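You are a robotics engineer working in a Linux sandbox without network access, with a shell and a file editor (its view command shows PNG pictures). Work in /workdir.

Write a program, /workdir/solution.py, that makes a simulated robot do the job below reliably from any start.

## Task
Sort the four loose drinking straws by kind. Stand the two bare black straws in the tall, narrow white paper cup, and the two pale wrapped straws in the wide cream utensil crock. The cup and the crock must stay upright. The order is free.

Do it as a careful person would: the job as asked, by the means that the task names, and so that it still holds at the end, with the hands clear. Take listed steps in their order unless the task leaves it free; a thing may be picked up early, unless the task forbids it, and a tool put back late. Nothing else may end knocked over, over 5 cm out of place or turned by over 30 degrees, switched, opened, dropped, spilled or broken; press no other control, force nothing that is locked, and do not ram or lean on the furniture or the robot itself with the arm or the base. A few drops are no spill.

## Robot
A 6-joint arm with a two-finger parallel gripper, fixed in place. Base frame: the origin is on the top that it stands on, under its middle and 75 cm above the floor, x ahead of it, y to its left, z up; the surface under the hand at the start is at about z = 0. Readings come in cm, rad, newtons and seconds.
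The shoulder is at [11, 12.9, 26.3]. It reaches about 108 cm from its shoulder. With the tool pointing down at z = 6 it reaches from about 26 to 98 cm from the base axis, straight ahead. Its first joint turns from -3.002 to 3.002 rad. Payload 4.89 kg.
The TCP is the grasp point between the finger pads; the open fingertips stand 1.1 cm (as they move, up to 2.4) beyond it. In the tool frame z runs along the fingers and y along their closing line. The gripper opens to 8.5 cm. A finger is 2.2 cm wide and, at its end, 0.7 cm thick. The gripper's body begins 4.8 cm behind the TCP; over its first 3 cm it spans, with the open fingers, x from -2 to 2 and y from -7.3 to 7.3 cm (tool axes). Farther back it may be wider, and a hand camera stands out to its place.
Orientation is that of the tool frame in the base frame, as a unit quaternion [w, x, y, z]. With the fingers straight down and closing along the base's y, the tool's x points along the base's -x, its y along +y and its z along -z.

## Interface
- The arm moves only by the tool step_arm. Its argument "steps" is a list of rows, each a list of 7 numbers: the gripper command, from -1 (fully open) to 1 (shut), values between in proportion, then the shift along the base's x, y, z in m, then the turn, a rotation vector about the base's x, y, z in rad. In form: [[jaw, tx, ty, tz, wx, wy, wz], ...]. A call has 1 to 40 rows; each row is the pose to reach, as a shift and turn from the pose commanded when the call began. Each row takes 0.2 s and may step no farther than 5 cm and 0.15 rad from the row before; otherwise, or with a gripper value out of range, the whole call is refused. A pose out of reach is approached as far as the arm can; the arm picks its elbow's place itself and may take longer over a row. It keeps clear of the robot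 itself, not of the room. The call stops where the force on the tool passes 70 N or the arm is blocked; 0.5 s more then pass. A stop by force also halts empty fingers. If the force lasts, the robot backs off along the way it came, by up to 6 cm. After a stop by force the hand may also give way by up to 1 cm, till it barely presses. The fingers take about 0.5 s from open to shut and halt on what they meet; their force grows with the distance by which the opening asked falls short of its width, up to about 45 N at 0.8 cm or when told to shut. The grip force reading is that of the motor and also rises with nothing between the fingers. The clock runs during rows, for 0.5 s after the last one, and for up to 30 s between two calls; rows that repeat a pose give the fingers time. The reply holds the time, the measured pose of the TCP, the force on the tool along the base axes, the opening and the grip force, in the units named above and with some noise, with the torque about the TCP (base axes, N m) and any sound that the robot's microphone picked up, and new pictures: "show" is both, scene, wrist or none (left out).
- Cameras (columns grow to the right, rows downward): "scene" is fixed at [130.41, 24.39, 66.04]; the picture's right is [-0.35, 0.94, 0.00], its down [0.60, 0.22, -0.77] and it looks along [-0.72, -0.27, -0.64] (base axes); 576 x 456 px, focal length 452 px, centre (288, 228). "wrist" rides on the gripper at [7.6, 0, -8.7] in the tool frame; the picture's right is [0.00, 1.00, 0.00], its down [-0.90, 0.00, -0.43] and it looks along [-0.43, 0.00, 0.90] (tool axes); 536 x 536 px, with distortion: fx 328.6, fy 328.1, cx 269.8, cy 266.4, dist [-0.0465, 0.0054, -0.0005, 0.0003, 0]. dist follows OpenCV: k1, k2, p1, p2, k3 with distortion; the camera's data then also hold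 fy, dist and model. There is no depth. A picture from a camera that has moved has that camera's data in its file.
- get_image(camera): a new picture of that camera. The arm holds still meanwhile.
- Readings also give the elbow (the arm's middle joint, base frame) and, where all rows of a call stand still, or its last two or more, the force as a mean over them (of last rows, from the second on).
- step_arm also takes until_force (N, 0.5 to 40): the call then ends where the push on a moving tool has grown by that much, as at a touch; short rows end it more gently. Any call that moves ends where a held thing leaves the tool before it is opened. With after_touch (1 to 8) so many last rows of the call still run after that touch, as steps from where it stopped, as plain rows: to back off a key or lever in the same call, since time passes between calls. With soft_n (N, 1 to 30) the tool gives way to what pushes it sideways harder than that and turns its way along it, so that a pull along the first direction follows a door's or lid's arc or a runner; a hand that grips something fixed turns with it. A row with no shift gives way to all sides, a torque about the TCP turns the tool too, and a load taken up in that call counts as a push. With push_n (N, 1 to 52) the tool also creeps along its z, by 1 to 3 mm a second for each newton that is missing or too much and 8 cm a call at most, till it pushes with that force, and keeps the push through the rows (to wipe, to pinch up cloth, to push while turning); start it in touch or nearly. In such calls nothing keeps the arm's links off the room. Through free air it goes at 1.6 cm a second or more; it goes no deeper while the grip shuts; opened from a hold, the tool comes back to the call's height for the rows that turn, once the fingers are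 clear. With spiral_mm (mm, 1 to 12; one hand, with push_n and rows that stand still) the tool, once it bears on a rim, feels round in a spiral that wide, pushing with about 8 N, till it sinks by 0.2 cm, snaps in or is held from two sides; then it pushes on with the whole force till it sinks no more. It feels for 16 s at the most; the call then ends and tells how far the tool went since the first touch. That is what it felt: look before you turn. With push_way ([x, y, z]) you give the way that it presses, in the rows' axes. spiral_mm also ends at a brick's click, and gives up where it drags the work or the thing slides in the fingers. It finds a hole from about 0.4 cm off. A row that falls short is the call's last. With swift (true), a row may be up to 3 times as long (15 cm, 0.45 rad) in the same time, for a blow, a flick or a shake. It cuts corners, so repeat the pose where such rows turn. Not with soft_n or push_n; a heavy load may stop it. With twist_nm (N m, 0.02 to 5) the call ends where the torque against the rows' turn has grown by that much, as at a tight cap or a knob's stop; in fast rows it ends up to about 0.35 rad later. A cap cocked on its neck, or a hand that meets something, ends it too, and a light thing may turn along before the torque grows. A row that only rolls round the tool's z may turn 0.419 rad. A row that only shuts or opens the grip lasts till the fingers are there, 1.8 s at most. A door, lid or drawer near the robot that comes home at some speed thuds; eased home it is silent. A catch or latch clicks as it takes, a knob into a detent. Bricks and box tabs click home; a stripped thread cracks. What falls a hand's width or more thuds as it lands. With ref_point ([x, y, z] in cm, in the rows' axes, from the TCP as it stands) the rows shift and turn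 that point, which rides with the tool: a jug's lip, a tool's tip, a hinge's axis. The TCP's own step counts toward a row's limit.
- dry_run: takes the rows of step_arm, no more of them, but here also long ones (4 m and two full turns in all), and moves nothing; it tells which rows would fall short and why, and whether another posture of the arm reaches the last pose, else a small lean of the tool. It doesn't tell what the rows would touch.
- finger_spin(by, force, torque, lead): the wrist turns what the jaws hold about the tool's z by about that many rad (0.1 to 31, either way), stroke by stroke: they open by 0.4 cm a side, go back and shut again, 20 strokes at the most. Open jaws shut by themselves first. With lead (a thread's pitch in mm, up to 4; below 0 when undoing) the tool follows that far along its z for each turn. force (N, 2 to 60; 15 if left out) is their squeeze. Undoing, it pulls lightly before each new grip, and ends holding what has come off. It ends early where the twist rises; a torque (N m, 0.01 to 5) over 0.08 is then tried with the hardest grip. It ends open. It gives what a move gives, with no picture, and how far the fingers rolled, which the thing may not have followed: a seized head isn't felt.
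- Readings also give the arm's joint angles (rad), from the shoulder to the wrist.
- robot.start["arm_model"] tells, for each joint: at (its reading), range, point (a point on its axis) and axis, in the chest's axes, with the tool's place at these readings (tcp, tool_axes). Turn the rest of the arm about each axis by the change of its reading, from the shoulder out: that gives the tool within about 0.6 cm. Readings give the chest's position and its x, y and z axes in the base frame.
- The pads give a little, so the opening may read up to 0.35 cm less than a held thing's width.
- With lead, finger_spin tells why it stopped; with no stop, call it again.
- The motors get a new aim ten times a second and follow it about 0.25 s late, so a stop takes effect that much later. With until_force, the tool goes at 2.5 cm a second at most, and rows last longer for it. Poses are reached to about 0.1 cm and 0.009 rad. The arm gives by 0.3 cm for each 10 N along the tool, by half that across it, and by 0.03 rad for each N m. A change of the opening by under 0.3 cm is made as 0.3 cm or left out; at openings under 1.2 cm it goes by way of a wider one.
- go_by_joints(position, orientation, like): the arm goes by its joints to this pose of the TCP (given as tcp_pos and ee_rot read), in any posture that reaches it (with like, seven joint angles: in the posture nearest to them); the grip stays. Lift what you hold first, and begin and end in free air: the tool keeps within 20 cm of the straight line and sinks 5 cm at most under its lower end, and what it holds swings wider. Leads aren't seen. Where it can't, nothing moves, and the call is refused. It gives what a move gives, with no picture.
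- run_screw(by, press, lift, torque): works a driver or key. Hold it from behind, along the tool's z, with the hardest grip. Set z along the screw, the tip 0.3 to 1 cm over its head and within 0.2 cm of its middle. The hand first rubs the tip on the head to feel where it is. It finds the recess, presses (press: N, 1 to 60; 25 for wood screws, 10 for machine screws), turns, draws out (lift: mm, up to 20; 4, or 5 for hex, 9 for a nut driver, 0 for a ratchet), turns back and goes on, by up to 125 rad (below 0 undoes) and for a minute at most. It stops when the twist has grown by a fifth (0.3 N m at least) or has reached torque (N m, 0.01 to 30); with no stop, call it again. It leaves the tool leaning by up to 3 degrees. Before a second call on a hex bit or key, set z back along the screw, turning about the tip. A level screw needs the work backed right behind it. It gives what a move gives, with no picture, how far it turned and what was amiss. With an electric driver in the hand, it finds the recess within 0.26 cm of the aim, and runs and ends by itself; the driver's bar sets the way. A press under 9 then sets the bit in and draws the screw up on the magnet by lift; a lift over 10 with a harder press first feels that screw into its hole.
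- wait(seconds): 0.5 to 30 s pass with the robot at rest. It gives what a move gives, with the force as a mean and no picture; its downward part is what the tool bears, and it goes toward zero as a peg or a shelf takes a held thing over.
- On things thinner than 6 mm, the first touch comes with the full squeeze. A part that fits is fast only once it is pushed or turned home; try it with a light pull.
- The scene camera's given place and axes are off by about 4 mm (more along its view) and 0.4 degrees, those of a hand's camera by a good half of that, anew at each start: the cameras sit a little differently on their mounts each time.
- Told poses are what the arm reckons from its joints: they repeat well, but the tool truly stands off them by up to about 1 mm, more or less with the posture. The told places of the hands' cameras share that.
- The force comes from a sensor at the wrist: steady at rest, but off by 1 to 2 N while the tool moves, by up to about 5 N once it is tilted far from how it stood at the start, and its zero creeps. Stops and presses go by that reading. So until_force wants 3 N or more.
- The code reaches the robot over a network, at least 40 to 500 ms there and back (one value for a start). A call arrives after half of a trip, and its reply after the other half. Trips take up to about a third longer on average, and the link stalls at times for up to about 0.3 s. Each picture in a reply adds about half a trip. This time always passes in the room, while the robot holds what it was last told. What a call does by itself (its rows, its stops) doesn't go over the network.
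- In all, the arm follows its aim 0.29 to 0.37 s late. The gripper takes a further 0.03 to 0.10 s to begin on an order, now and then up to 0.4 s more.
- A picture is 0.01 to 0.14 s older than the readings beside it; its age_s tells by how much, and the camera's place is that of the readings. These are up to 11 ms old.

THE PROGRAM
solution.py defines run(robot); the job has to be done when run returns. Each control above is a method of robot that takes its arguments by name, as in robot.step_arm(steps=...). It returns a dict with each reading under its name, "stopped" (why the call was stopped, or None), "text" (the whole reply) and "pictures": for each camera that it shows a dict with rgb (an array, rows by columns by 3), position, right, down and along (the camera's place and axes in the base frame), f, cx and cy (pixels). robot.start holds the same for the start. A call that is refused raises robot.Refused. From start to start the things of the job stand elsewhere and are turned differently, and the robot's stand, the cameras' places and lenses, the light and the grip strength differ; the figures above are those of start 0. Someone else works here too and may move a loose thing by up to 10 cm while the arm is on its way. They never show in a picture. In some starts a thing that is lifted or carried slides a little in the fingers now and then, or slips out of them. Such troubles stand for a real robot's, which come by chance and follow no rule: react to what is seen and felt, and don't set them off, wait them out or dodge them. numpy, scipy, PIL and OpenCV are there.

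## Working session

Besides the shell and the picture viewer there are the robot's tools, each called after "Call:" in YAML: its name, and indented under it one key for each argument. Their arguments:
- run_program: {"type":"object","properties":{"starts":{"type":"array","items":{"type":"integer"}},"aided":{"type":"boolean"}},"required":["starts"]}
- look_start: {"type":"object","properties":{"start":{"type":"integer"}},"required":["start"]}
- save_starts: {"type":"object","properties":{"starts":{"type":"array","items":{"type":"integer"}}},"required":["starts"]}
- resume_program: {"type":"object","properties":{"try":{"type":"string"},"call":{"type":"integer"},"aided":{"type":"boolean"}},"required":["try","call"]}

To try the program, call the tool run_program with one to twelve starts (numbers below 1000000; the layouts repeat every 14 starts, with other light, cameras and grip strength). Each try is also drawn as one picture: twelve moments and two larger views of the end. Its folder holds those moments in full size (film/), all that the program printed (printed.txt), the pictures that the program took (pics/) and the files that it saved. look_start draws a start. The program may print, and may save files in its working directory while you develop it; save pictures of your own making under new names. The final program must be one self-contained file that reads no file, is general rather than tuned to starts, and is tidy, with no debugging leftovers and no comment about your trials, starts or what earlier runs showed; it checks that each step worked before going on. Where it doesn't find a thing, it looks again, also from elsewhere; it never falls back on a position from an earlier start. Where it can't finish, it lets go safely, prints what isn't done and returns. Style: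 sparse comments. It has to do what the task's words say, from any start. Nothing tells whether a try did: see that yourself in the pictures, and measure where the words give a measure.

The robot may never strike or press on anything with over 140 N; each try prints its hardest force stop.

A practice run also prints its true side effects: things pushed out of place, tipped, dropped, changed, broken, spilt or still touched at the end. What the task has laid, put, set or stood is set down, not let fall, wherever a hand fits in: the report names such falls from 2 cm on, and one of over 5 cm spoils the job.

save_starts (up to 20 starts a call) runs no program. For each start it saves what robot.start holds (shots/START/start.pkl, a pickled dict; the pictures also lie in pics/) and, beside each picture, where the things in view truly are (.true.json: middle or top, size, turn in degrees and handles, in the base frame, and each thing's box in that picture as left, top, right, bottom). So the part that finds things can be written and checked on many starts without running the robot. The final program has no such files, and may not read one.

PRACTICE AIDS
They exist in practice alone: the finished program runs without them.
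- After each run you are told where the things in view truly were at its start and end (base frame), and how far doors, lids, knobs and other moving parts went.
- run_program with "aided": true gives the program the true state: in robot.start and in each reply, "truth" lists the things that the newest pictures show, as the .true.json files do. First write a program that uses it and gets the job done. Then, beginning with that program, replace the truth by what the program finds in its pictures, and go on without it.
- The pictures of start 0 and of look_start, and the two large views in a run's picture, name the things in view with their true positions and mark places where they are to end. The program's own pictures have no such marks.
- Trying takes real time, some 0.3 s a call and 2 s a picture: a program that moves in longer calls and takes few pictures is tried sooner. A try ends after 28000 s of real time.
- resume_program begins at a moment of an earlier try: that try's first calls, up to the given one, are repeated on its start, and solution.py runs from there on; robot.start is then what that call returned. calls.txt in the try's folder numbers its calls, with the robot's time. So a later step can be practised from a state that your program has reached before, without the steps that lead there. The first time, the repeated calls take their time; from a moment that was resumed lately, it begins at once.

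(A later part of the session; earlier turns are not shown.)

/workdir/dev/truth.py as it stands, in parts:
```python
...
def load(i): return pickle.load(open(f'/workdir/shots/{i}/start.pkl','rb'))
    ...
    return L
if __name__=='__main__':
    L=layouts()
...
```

```bash
cd /workdir; cat > dev/lib0.py <<'E'
import numpy as np, cv2, pickle
from scipy.spatial.transform import Rotation as Rot
UP = np.array([0., 0., 1.])
def unit(v): 
    v=np.asarray(v,float); return v/np.linalg.norm(v)
def heading(a): return np.array([np.cos(a), np.sin(a), 0.])
def quat_matrix(q): return Rot.from_quat([q[1], q[2], q[3], q[0]]).as_matrix()
def tool_frame(az, tilt):
    """z leans by tilt toward az; the camera (+x) is on the side that faces az at tilt 0."""
    h=heading(az); z=np.sin(tilt)*h-np.cos(tilt)*UP; x=np.cos(tilt)*h+np.sin(tilt)*UP
    return np.column_stack([x,np.cross(z,x),z])
class Kin:
    base=np.array([6.,0,26.3]); A=42.5; B=39.2; D4=13.4; D5=10.; D6=24.2
    def fk(s,q):
        u=heading(q[0]); n=np.cross(UP,u)
        el=s.base+s.A*(np.sin(q[1])*u+np.cos(q[1])*UP); a=q[1]+q[2]
        w1=el+s.B*(np.sin(a)*u+np.cos(a)*UP); psi=a-q[3]
        e=np.cos(psi)*u-np.sin(psi)*UP
        z=np.cos(q[4])*n+np.sin(q[4])*np.cross(n,e)
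        x=-np.cos(q[5])*e-np.sin(q[5])*np.cross(z,e)
        return w1+s.D4*n+s.D5*e+s.D6*z, np.column_stack([x,np.cross(z,x),z])
    def ik(s,p,R):
        x,z=R[:,0],R[:,2]; w=p-s.D6*z-s.base; r=np.hypot(w[0],w[1])
        if r<s.D4+1: return None
        q1=np.arctan2(w[1],w[0])-np.arcsin(s.D4/r); u=heading(q1); n=np.cross(UP,u)
        q5=np.arccos(np.clip(z@n,-1,1)); e=unit(np.cross(z,n)); v=w-s.D5*e
        a,b=v@u,v[2]; c=(a*a+b*b-s.A**2-s.B**2)/(2*s.A*s.B)
        if abs(c)>1: return None
        q3=np.arccos(c); q2=np.arctan2(a,b)-np.arctan2(s.B*np.sin(q3),s.A+s.B*c)
        q4=q2+q3-np.arctan2(-e[2],e@u); q6=np.arctan2(-x@np.cross(z,e),-x@e)
        return np.array([q1,q2,q3,q4,q5,q6])
K=Kin()
class Arm:
    def __init__(s,robot): s.r=robot; s.last=robot.start; s.jaw=-1.; s.log=[]
    @property
    def p(s): return np.array(s.last['tcp_pos'],float)
    @property
    def R(s): return quat_matrix(s.last['ee_rot'])
    @property
    def q(s): return np.delete(np.array(s.last['joint angles'],float),2)
    def send(s,poses,**kw):
        for i in range(0,len(poses),40):
            p0,R0=s.p,s.R
            rows=[[s.jaw,*((p-p0)/100),*Rot.from_matrix(R@R0.T).as_rotvec()] for p,R in poses[i:i+40]]
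            s.last=s.r.step_arm(steps=[[float(v) for v in r] for r in rows],**kw)
            if s.last['stopped']: print('STOP',s.last['stopped']); break
        return s.last
    def line(s,p,R=None,step=3.,**kw):
        p0,R0=s.p,s.R; R=R0 if R is None else R; w=Rot.from_matrix(R@R0.T).as_rotvec()
        n=int(max(np.linalg.norm(p-p0)/step,np.linalg.norm(w)/0.1))+1
        return s.send([(p0+(p-p0)*t,Rot.from_rotvec(w*t).as_matrix()@R0) for t in np.arange(1,n+1)/n]+[(p,R)],**kw)
    def joint(s,p,R,**kw):
        q0=K.ik(s.p,s.R); q1=K.ik(p,R)
        assert q1 is not None,(p,R)
        n=1
        while True:
            P=[K.fk(q0+(q1-q0)*t) for t in np.arange(n+1)/n]
            if all(np.linalg.norm(a[0]-b[0])<4 and Rot.from_matrix(a[1]@b[1].T).magnitude()<0.12 for a,b in zip(P,P[1:])): break
            n+=1
        return s.send(P[1:]+P[-1:],**kw)
    def grip(s,width,n=4):
        s.jaw=float(np.clip(1-2*width/8.5,-1,1))
        s.last=s.r.step_arm(steps=[[s.jaw,0,0,0,0,0,0]]*n); return s.last
    def look(s,cam):
        r=s.r.get_image(camera=cam); s.log.append(r); return r
    def say(s,tag):
        l=s.last; print(tag,'t',l['time_s'],'p',l['tcp_pos'],'F',l['ft_force'],'open',l['opening'],'gf',l['grip_force'],l['stopped'])
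E
cat > dev/exp1.py <<'E'
def things(r,name): return [t for t in r.get('truth',[]) if t['name']==name and 'centre' in t] if isinstance(r.get('truth'),list) else [t for t in r['truth']['things'] if t['name']==name and 'centre' in t]
def run(robot):
    a=Arm(robot)
    print(a.q,K.ik(a.p,a.R))
    print(type(robot.start['truth']))
    st=things(robot.start,'drinking straw')
    c=np.array(st[0]['centre']); 
    cup=np.array([44.6,-36.6,0])
    d=np.array([-1.,0,0]); az=np.pi; tilt=np.radians(45)
    a.joint(c+np.array([-5,0,32]),tool_frame(np.pi,np.radians(-10)))
    r=a.look('wrist'); print(r.keys()); print(r['text'])
    R=tool_frame(az,tilt)
    g=c-d*8.3
    corner=np.array([-1.1,0,2.3])
    a.grip(3.0); a.say('pre')
    a.joint(g+UP*8-R@corner,R); a.say('above')
    a.look('wrist')
    a.line(g+UP*1-R@corner,R); a.say('near')
    a.line(g-UP*1.5-R@corner,R,step=0.2,until_force=3); a.say('touch'); print(a.last['text']); print('corner',a.p+a.R@corner)
    a.line(a.p+UP*0.15); a.say('back')
    a.look('wrist')
    a.grip(0.3); a.say('grip')
    a.look('wrist')
    a.line(a.p+UP*5); a.say('lift')
    r=a.look('wrist'); r=a.look('scene'); print(things(r,'drinking straw'))
    a.line(a.p+UP*30); a.say('lift')
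    r=a.look('scene'); print(things(r,'drinking straw'))
    azc=np.arctan2(cup[1],cup[0]-6)+0.6
    R2=tool_frame(azc+np.pi,np.radians(-45))
    a.joint(cup+UP*37-R2@corner,R2); a.say('over'); print(a.q)
    r=a.look('wrist'); r=a.look('scene'); print(things(r,'drinking straw'),things(r,'paper cup'))
    a.line(cup+UP*27-R2@corner,R2); a.say('in')
    r=a.look('wrist'); r=a.look('scene'); print(things(r,'drinking straw'),things(r,'paper cup'))
    a.line(cup+UP*21-R2@corner,R2); a.say('in')
    a.line(cup+UP*18.5-R2@corner,R2,step=0.2,until_force=3); a.say('bottom'); print('corner',a.p+a.R@corner)
    r=a.look('wrist'); r=a.look('scene'); print(things(r,'drinking straw'),things(r,'paper cup'))
    a.grip(3.0); a.say('open')
    r=a.look('wrist')
    a.line(a.p-R2[:,2]*10); a.say('away')
    r=a.look('wrist'); r=a.look('scene'); print(things(r,'drinking straw'),things(r,'paper cup'))
E
cat dev/lib0.py dev/exp1.py > solution.py; python3 -c "
import sys; sys.path.insert(0,'dev')
from lib0 import *; from truth import load
for i in (0,1,12):
    s=load(i); p=np.array(s['tcp_pos']); R=quat_matrix(s['ee_rot']); q=K.ik(p,R); print(q.round(3), s['joint angles'], K.fk(q)[0], np.abs(K.fk(q)[1]-R).max())
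cup=np.array([44.6,-36.6,0]);corner=np.array([-1.1,0,2.3])
R2=tool_frame(np.arctan2(cup[1],cup[0]-6)+0.6+np.pi,np.radians(-45)); print(K.ik(cup+UP*19-R2@corner,R2))
"
```

```text
[-0.369  0.1    2.025  2.127  1.57  -0.369] [-0.368, 0.099, 0.0, 2.025, 2.126, 1.571, -0.37] [55.25 -4.66 23.77] 2.220446049250313e-16
[0.616 0.282 1.641 1.924 1.571 0.614] [0.616, 0.283, 0.0, 1.642, 1.923, 1.571, 0.614] [46.13 44.79 29.36] 1.1102230246251565e-16
[-1.598 -0.132  2.175  2.04   1.571 -1.598] [-1.597, -0.133, 0.0, 2.175, 2.04, 1.571, -1.597] [ 18.34 -39.61  26.41] 1.1102230246251565e-16
[-1.40132321  0.18087525  2.45088476  2.94365396  0.83746861 -1.12190378]
```

Call:
run_program:
  starts: [9]
  aided: true

```text
start 9: the program ran to its end; ended at 37 s after 31 calls; force stops 0; side effects: none; picture: runs/004_start9/film.png
truly, at the start (base frame, cm): drinking straw middle [50.0, -19.7, 0.9], turned -180.0 degrees; drinking straw middle [50.0, -5.7, 0.9], turned -180.0 degrees; wrapped straw middle [50.0, -12.7, 0.9], turned -180.0 degrees; wrapped straw middle [50.0, 1.3, 0.9], turned -180.0 degrees; bamboo tray middle [49.0, -9.2, 0.8], turned 90.0 degrees
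truly, at the end (base frame, cm): drinking straw middle [45.5, -39.1, 10.7], turned 111.0 degrees; paper cup top [44.6, -36.6, 0.6], turned -147.0 degrees; drinking straw middle [50.0, -5.7, 0.9], turned -180.0 degrees; wrapped straw middle [50.0, -12.7, 0.9], turned -180.0 degrees; wrapped straw middle [50.0, 1.3, 0.9], turned -180.0 degrees; paper cup middle [44.6, -36.6, 7.3], turned -147.0 degrees; bamboo tray middle [49.0, -9.2, 0.8], turned 90.0 degrees
: [0.6, 1.2]}]
over t 24.9 p [42.32, -36.23, 37.8] F [1.0, -0.9, 0.4] open 0.59 gf 42.0 None
[-1.398 -0.211  2.199  2.297  0.843 -1.121]
[{'name': 'drinking straw', 'centre': [44.5, -36.4, 28.6], 'size': [21.0, 0.6, 0.6], 'yaw': 120.0, 'tilt': 89, 'foot_top_z': [18.1, 39.1]}, {'name': 'drinking straw', 'centre': [50.0, -5.7, 0.9], 'size': [21.0, 0.6, 0.6], 'yaw': -180.0, 'tilt': 0, 'foot_top_z': [0.6, 1.2]}] [{'name': 'paper cup', 'centre': [44.6, -36.6, 7.3], 'size': [8.9, 8.7, 14.6], 'yaw': -147.0, 'tilt': 0, 'foot_top_z': [0.0, 14.6]}]
in t 27.2 p [42.21, -36.26, 27.82] F [0.6, -0.7, 0.8] open 0.59 gf 42.2 None
[{'name': 'drinking straw', 'centre': [44.4, -36.4, 18.7], 'size': [21.0, 0.6, 0.6], 'yaw': 92.0, 'tilt': 90, 'foot_top_z': [8.1, 29.2]}, {'name': 'drinking straw', 'centre': [50.0, -5.7, 0.9], 'size': [21.0, 0.6, 0.6], 'yaw': -180.0, 'tilt': 0, 'foot_top_z': [0.6, 1.2]}] [{'name': 'paper cup', 'centre': [44.6, -36.6, 7.3], 'size': [8.9, 8.7, 14.6], 'yaw': -147.0, 'tilt': 0, 'foot_top_z': [0.0, 14.6]}]
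in t 29.1 p [42.22, -36.18, 21.92] F [1.0, -0.3, 1.0] open 0.59 gf 42.1 None
STOP stopped in row 11: the force on the tool changed by as much as was asked; the commanded pose now lies on the row's line, as far along as the tool got
bottom t 31.9 p [42.24, -36.22, 20.28] F [1.0, -1.0, 1.3] open 0.59 gf 41.9 stopped in row 11: the force on the tool changed by as much as was asked; the commanded pose now lies on the row's line, as far along as the tool got
corner [ 44.61807589 -36.58743804  19.43753673]
[{'name': 'drinking straw', 'centre': [44.4, -36.4, 11.1], 'size': [21.0, 0.6, 0.6], 'yaw': 99.0, 'tilt': 90, 'foot_top_z': [0.6, 21.6]}, {'name': 'drinking straw', 'centre': [50.0, -5.7, 0.9], 'size': [21.0, 0.6, 0.6], 'yaw': -180.0, 'tilt': 0, 'foot_top_z': [0.6, 1.2]}] [{'name': 'paper cup', 'centre': [44.6, -36.6, 7.3], 'size': [8.9, 8.7, 14.6], 'yaw': -147.0, 'tilt': 0, 'foot_top_z': [0.0, 14.6]}]
open t 34.1 p [42.24, -36.22, 20.28] F [0.7, -0.7, 0.5] open 3.0 gf 0.0 None
away t 36.2 p [35.2, -35.13, 27.35] F [1.0, -0.7, 0.2] open 3.0 gf 0.2 None
[{'name': 'drinking straw', 'centre': [45.5, -39.1, 10.7], 'size': [21.0, 0.6, 0.6], 'yaw': 111.0, 'tilt': 82, 'foot_top_z': [0.5, 20.9]}, {'name': 'drinking straw', 'centre': [50.0, -5.7, 0.9], 'size': [21.0, 0.6, 0.6], 'yaw': -180.0, 'tilt': 0, 'foot_top_z': [0.6, 1.2]}] [{'name': 'paper cup', 'centre': [44.6, -36.6, 7.3], 'size': [8.9, 8.7, 14.6], 'yaw': -147.0, 'tilt': 0, 'foot_top_z': [0.0, 14.6]}]
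```

```bash
cd /workdir; ls runs/004_start9 runs/004_start9/pics; cut -c1-400 runs/004_start9/printed.txt | head -60; cat runs/004_start9/calls.txt | head -8 | cut -c1-200
cat > dev/tile.py <<'E'
import sys, cv2, numpy as np, os
def tile(ims,out,cols=3,scale=1.0,labels=None):
    ims=[cv2.resize(i,None,fx=scale,fy=scale,interpolation=cv2.INTER_AREA) if scale!=1 else i.copy() for i in ims]
    if labels:
        for i,l in zip(ims,labels): cv2.putText(i,str(l),(3,16),0,0.55,(0,255,255),1,cv2.LINE_AA)
    h=max(i.shape[0] for i in ims); w=max(i.shape[1] for i in ims)
    ims=[cv2.copyMakeBorder(i,0,h-i.shape[0],0,w-i.shape[1],0) for i in ims]
    while len(ims)%cols: ims.append(ims[0]*0)
    cv2.imwrite(out,np.vstack([np.hstack(ims[i:i+cols]) for i in range(0,len(ims),cols)]))
if __name__=='__main__':
    out,cols,scale=sys.argv[1],int(sys.argv[2]),float(sys.argv[3]); fs=sys.argv[4:]
    tile([cv2.imread(f) for f in fs],out,cols,scale,[os.path.basename(f)[:-4] for f in fs])
E
python3 dev/tile.py dev/t.png 4 0.75 runs/004_start9/pics/*.png
```

```text
runs/004_start9:
calls.txt
film
film.png
pics
printed.txt
solution.py

runs/004_start9/pics:
000_scene.json
000_scene.png
000_wrist.json
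000_wrist.png
002_wrist.json
002_wrist.png
006_wrist.json
006_wrist.png
011_wrist.json
011_wrist.png
013_wrist.json
013_wrist.png
015_wrist.json
015_wrist.png
016_scene.json
016_scene.png
018_scene.json
018_scene.png
020_wrist.json
020_wrist.png
021_scene.json
021_scene.png
023_wrist.json
023_wrist.png
024_scene.json
024_scene.png
027_wrist.json
027_wrist.png
028_scene.json
028_scene.png
030_wrist.json
030_wrist.png
032_wrist.json
032_wrist.png
033_scene.json
033_scene.png
[-0.187 -0.093  2.035  1.943  1.571 -0.188] [-0.18710077 -0.09225178  2.03452491  1.94227313  1.57079633 -0.18710077]
<class 'list'>
dict_keys(['stopped', 'text', 'taken', 'truth', 'pictures'])
taken
pre t 4.6 p [45.0, -19.7, 32.89] F [0.5, 0.2, 0.0] open 3.0 gf 0.1 None
above t 7.4 p [59.12, -19.7, 11.31] F [-0.8, 0.5, -1.1] open 3.0 gf 0.1 None
near t 9.2 p [59.17, -19.74, 4.34] F [-0.5, 0.8, -1.2] open 3.0 gf 0.0 None
STOP stopped in row 9: the force on the tool changed by as much as was asked; the commanded pose now lies on the row's line, as far along as the tool got
touch t 11.7 p [59.19, -19.74, 3.02] F [-0.7, 0.8, -0.5] open 3.0 gf 0.1 stopped in row 9: the force on the tool changed by as much as was asked; the commanded pose now lies on the row's line, as far along as the tool got
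time_s: 11.7
tcp_pos: [59.19, -19.74, 3.02]
ee_rot: [-0.381, -0.001, 0.925, -0.001]
ft_force: [-0.7, 0.8, -0.5]
torque: [-0.06, -0.04, 0.14]
opening: 3.0
grip_force: 0.1
joint angles: [-0.457, 0.927, 0.0, 1.335, 1.536, 1.89, -0.34]
elbow: [36.81, -14.41, 51.79]
joints allow a turn about the tool's z of: [3.316, -2.618]
chest position: [0.0, 0.03, 26.3]
chest axes: [[1.0, 0.0, 0.0], [0.0, 1.0, 0.0], [0.0, 0.0, 1.0]]
stopped in row 9: the force on the tool changed by as much as was asked; the commanded pose now lies on the row's line, as far along as the tool got
corner [ 58.35102112 -19.74480701   0.61249272]
back t 12.9 p [59.21, -19.75, 3.14] F [-0.7, 0.9, -1.5] open 3.0 gf 0.0 None
grip t 15.0 p [59.21, -19.75, 3.14] F [-0.6, 0.8, -1.4] open 0.59 gf 42.2 None
lift t 16.7 p [59.19, -19.71, 8.19] F [-0.2, 0.7, -1.8] open 0.59 gf 42.4 None
[{'name': 'drinking straw', 'centre': [50.0, -19.6, 6.0], 'size': [21.0, 0.6, 0.6], 'yaw': 180.0, 'tilt': 1, 'foot_top_z': [5.7, 6.3]}, {'name': 'drinking straw', 'centre': [50.0, -5.7, 0.9], 'size': [21.0, 0.6, 0.6], 'yaw': -180.0, 'tilt': 0, 'foot_top_z': [0.6, 1.2]}]
lift t 20.4 p [59.13, -19.67, 38.22] F [-0.5, 0.5, -1.7] open 0.59 gf 41.6 None
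[{'name': 'drinking straw', 'centre': [49.9, -19.6, 36.0], 'size': [21.0, 0.6, 0.6], 'yaw': 180.0, 'tilt': 1, 'foot_top_z': [35.7, 36.3]}, {'name': 'drinking straw', 'centre': [50.0, -5.7, 0.9], 'size': [21.0, 0.6, 0.6], 'yaw': -180.0, 'tilt': 0, 'foot_top_z': [0.6, 1.2]}]
over t 24.9 p [42.32, -36.23, 37.8] F [1.0, -0.9, 0.4] open 0.59 gf 42.0 None
[-1.398 -0.211  2.199  2.297  0.843 -1.121]
[{'name': 'drinking straw', 'centre': [44.5, -36.4, 28.6], 'size': [21.0, 0.6, 0.6], 'yaw': 120.0, 'tilt': 89, 'foot_top_z': [18.1, 39.1]}, {'name': 'drinking straw', 'centre': [50.0, -5.7, 0.9], 'size': [21.0, 0.6, 0.6], 'yaw': -180.0, 'tilt': 0, 'foot_top_z': [0.6, 1.2]}] [{'name': 'paper cup', 'centre': [44.6, -36.6, 7.3], 'size': [8.9, 8.7, 14.6], 'yaw': -147.0, 'tilt': 0, 'foot_top_z': [0.0, 
in t 27.2 p [42.21, -36.26, 27.82] F [0.6, -0.7, 0.8] open 0.59 gf 42.2 None
[{'name': 'drinking straw', 'centre': [44.4, -36.4, 18.7], 'size': [21.0, 0.6, 0.6], 'yaw': 92.0, 'tilt': 90, 'foot_top_z': [8.1, 29.2]}, {'name': 'drinking straw', 'centre': [50.0, -5.7, 0.9], 'size': [21.0, 0.6, 0.6], 'yaw': -180.0, 'tilt': 0, 'foot_top_z': [0.6, 1.2]}] [{'name': 'paper cup', 'centre': [44.6, -36.6, 7.3], 'size': [8.9, 8.7, 14.6], 'yaw': -147.0, 'tilt': 0, 'foot_top_z': [0.0, 14
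in t 29.1 p [42.22, -36.18, 21.92] F [1.0, -0.3, 1.0] open 0.59 gf 42.1 None
STOP stopped in row 11: the force on the tool changed by as much as was asked; the commanded pose now lies on the row's line, as far along as the tool got
bottom t 31.9 p [42.24, -36.22, 20.28] F [1.0, -1.0, 1.3] open 0.59 gf 41.9 stopped in row 11: the force on the tool changed by as much as was asked; the commanded pose now lies on the row's line, as far along as the tool got
corner [ 44.61807589 -36.58743804  19.43753673]
[{'name': 'drinking straw', 'centre': [44.4, -36.4, 11.1], 'size': [21.0, 0.6, 0.6], 'yaw': 99.0, 'tilt': 90, 'foot_top_z': [0.6, 21.6]}, {'name': 'drinking straw', 'centre': [50.0, -5.7, 0.9], 'size': [21.0, 0.6, 0.6], 'yaw': -180.0, 'tilt': 0, 'foot_top_z': [0.6, 1.2]}] [{'name': 'paper cup', 'centre': [44.6, -36.6, 7.3], 'size': [8.9, 8.7, 14.6], 'yaw': -147.0, 'tilt': 0, 'foot_top_z': [0.0, 14
open t 34.1 p [42.24, -36.22, 20.28] F [0.7, -0.7, 0.5] open 3.0 gf 0.0 None
away t 36.2 p [35.2, -35.13, 27.35] F [1.0, -0.7, 0.2] open 3.0 gf 0.2 None
[{'name': 'drinking straw', 'centre': [45.5, -39.1, 10.7], 'size': [21.0, 0.6, 0.6], 'yaw': 111.0, 'tilt': 82, 'foot_top_z': [0.5, 20.9]}, {'name': 'drinking straw', 'centre': [50.0, -5.7, 0.9], 'size': [21.0, 0.6, 0.6], 'yaw': -180.0, 'tilt': 0, 'foot_top_z': [0.6, 1.2]}] [{'name': 'paper cup', 'centre': [44.6, -36.6, 7.3], 'size': [8.9, 8.7, 14.6], 'yaw': -147.0, 'tilt': 0, 'foot_top_z': [0.0, 1
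1 2.4 s step_arm
2 2.5 s get_image
3 4.6 s step_arm
4 7.4 s step_arm
5 7.6 s get_image
6 9.2 s step_arm
7 11.7 s step_arm
8 12.9 s step_arm
```

View /workdir/dev/t.png

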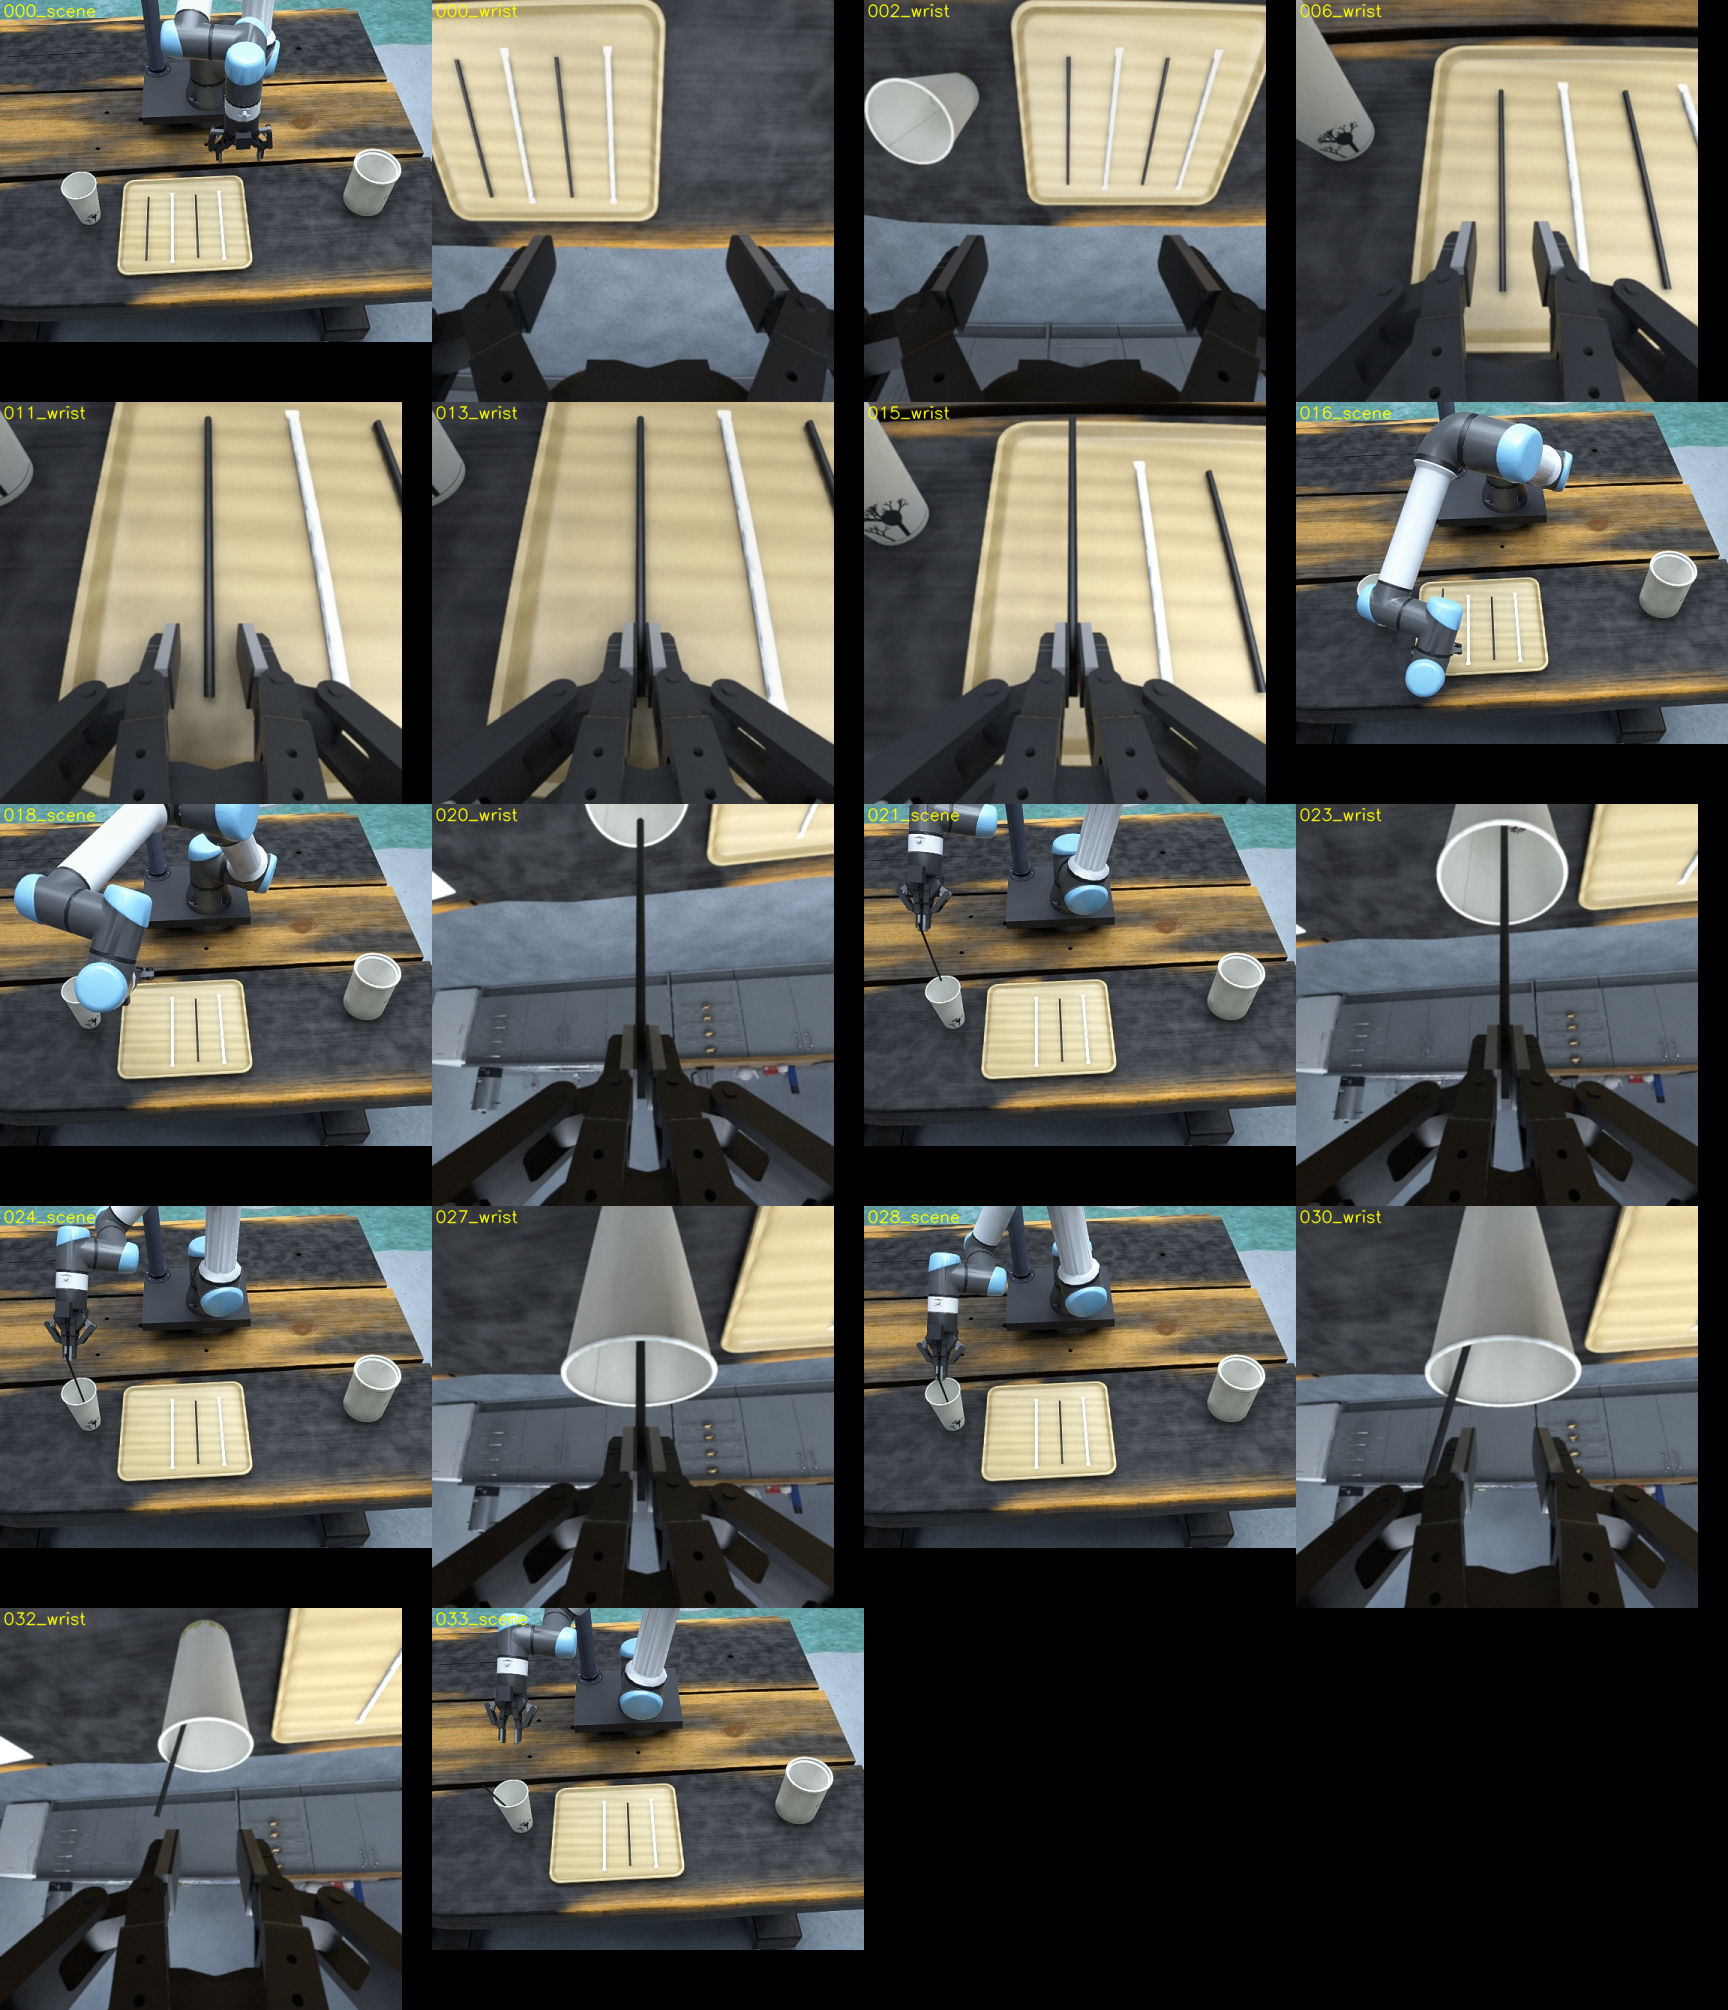

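```bash
cd /workdir; cat > dev/cam0.py <<'E'
import numpy as np, cv2, json
class View:
    def __init__(s,pic):
        s.rgb=pic['rgb']; s.pos=np.array(pic['position'],float)
        s.axes=np.array([pic['right'],pic['down'],pic['along']],float)
        s.f=np.array([pic['f'],pic.get('fy',pic['f'])]); s.c=np.array([pic['cx'],pic['cy']])
        s.dist=np.array(pic.get('dist',np.zeros(5)),float)
    def project(s,P):
        c=(np.asarray(P,float)-s.pos)@s.axes.T; x,y=c[...,0]/c[...,2],c[...,1]/c[...,2]
        k1,k2,p1,p2,k3=s.dist; r2=x*x+y*y; g=1+r2*(k1+r2*(k2+r2*k3))
        return np.stack([x*g+2*p1*x*y+p2*(r2+2*x*x),y*g+p1*(r2+2*y*y)+2*p2*x*y],-1)*s.f+s.c
    def ray(s,uv):
        K=np.array([[s.f[0],0,s.c[0]],[0,s.f[1],s.c[1]],[0,0,1]])
        n=cv2.undistortPoints(np.asarray(uv,float).reshape(-1,1,2),K,s.dist).reshape(-1,2)
        return np.c_[n,np.ones(len(n))]@s.axes
    def at(s,uv,z):
        r=s.ray(uv); return s.pos+r*((z-s.pos[2])/r[:,2:3])
def loadpic(path):
    p=json.load(open(path[:-4]+'.json')); p['rgb']=cv2.imread(path)[:,:,::-1].copy(); return p
E
cat > dev/t1.py <<'E'
import sys; sys.path.insert(0,'/workdir/dev')
from cam0 import *; from truth import *; from tile import tile
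def circ(c,r,z):
    a=np.linspace(0,2*np.pi,40); return np.c_[c[0]+r*np.cos(a),c[1]+r*np.sin(a),a*0+z]
def draw(v,curves,S=3,crop=None):
    im=cv2.resize(v.rgb[:,:,::-1],None,fx=S,fy=S,interpolation=cv2.INTER_CUBIC)
    allp=[]
    for c in curves:
        p=(v.project(c)+0.5)*S-0.5; allp.append(p)
        for q in p: cv2.circle(im,tuple(np.round(q).astype(int)),1,(0,0,255),-1)
    p=np.vstack(allp); lo=np.maximum(p.min(0)-25,0).astype(int); hi=(p.max(0)+25).astype(int)
    return im[lo[1]:hi[1],lo[0]:hi[0]]
ims=[]
v=View(loadpic('runs/004_start9/pics/032_wrist.png')); c=(44.6,-36.6); ims.append(draw(v,[circ(c,4.4,14.5),circ(c,2.9,0)],2))
v=View(loadpic('runs/004_start9/pics/002_wrist.png')); ims.append(draw(v,[circ(c,4.4,14.5),circ(c,2.9,0)]))
v=View(load(1)['pictures']['wrist']); c=(61.6,53.3); ims.append(draw(v,[circ(c,6.15,15.8),circ(c,5.7,0.5)],2))
v=View(load(4)['pictures']['wrist']); c=(51.1,6.9); ims.append(draw(v,[circ(c,6.15,15.8),circ(c,5.7,0.5)],2))
v=View(load(0)['pictures']['scene']); c=(96.3,-3.2); ims.append(draw(v,[circ(c,6.15,15.8),circ(c,5.7,0.5)]))
v=View(load(10)['pictures']['scene']); c=(46.1,-5.4); ims.append(draw(v,[circ(c,6.15,15.8),circ(c,5.7,0.5)],4))
tile(ims,'dev/t.png',3)
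v=View(load(9)['pictures']['scene']); print(v.at([[190,154],[197,97],[207,93],[275,125]],10))
v=View(load(13)['pictures']['scene']); print(v.at([[435,325],[546,314],[399,215]],10))
v=View(load(15)['pictures']['scene']); print(v.at([[159,108],[267,104],[168,62],[176,62]],10))
v=View(load(1)['pictures']['scene']); print(v.at([[83,262],[158,175],[8,238],[22,220]],10))
E
python3 dev/t1.py
```

```text
[[ 14.6910537  -21.38023515  10.        ]
 [ -6.30818778 -20.39321199  10.        ]
 [ -7.77604495 -17.84689959  10.        ]
 [  5.65617274  -0.75574257  10.        ]]
[[ 16.14628814  11.68123635  10.        ]
 [-10.88763684  12.64912186  10.        ]
 [ 14.06689818 -20.97989051  10.        ]]
[[ 11.17057503 -21.9365067   10.        ]
 [ 11.58065729  12.57984549  10.        ]
 [-11.83383534 -20.19717451  10.        ]
 [-11.6520342  -17.46933736  10.        ]]
[[ 13.9993042  -19.63653489  10.        ]
 [ 15.06297678  13.60568779  10.        ]
 [ -8.51091311 -22.96600843  10.        ]
 [ -9.10218661 -16.67492217  10.        ]]
```

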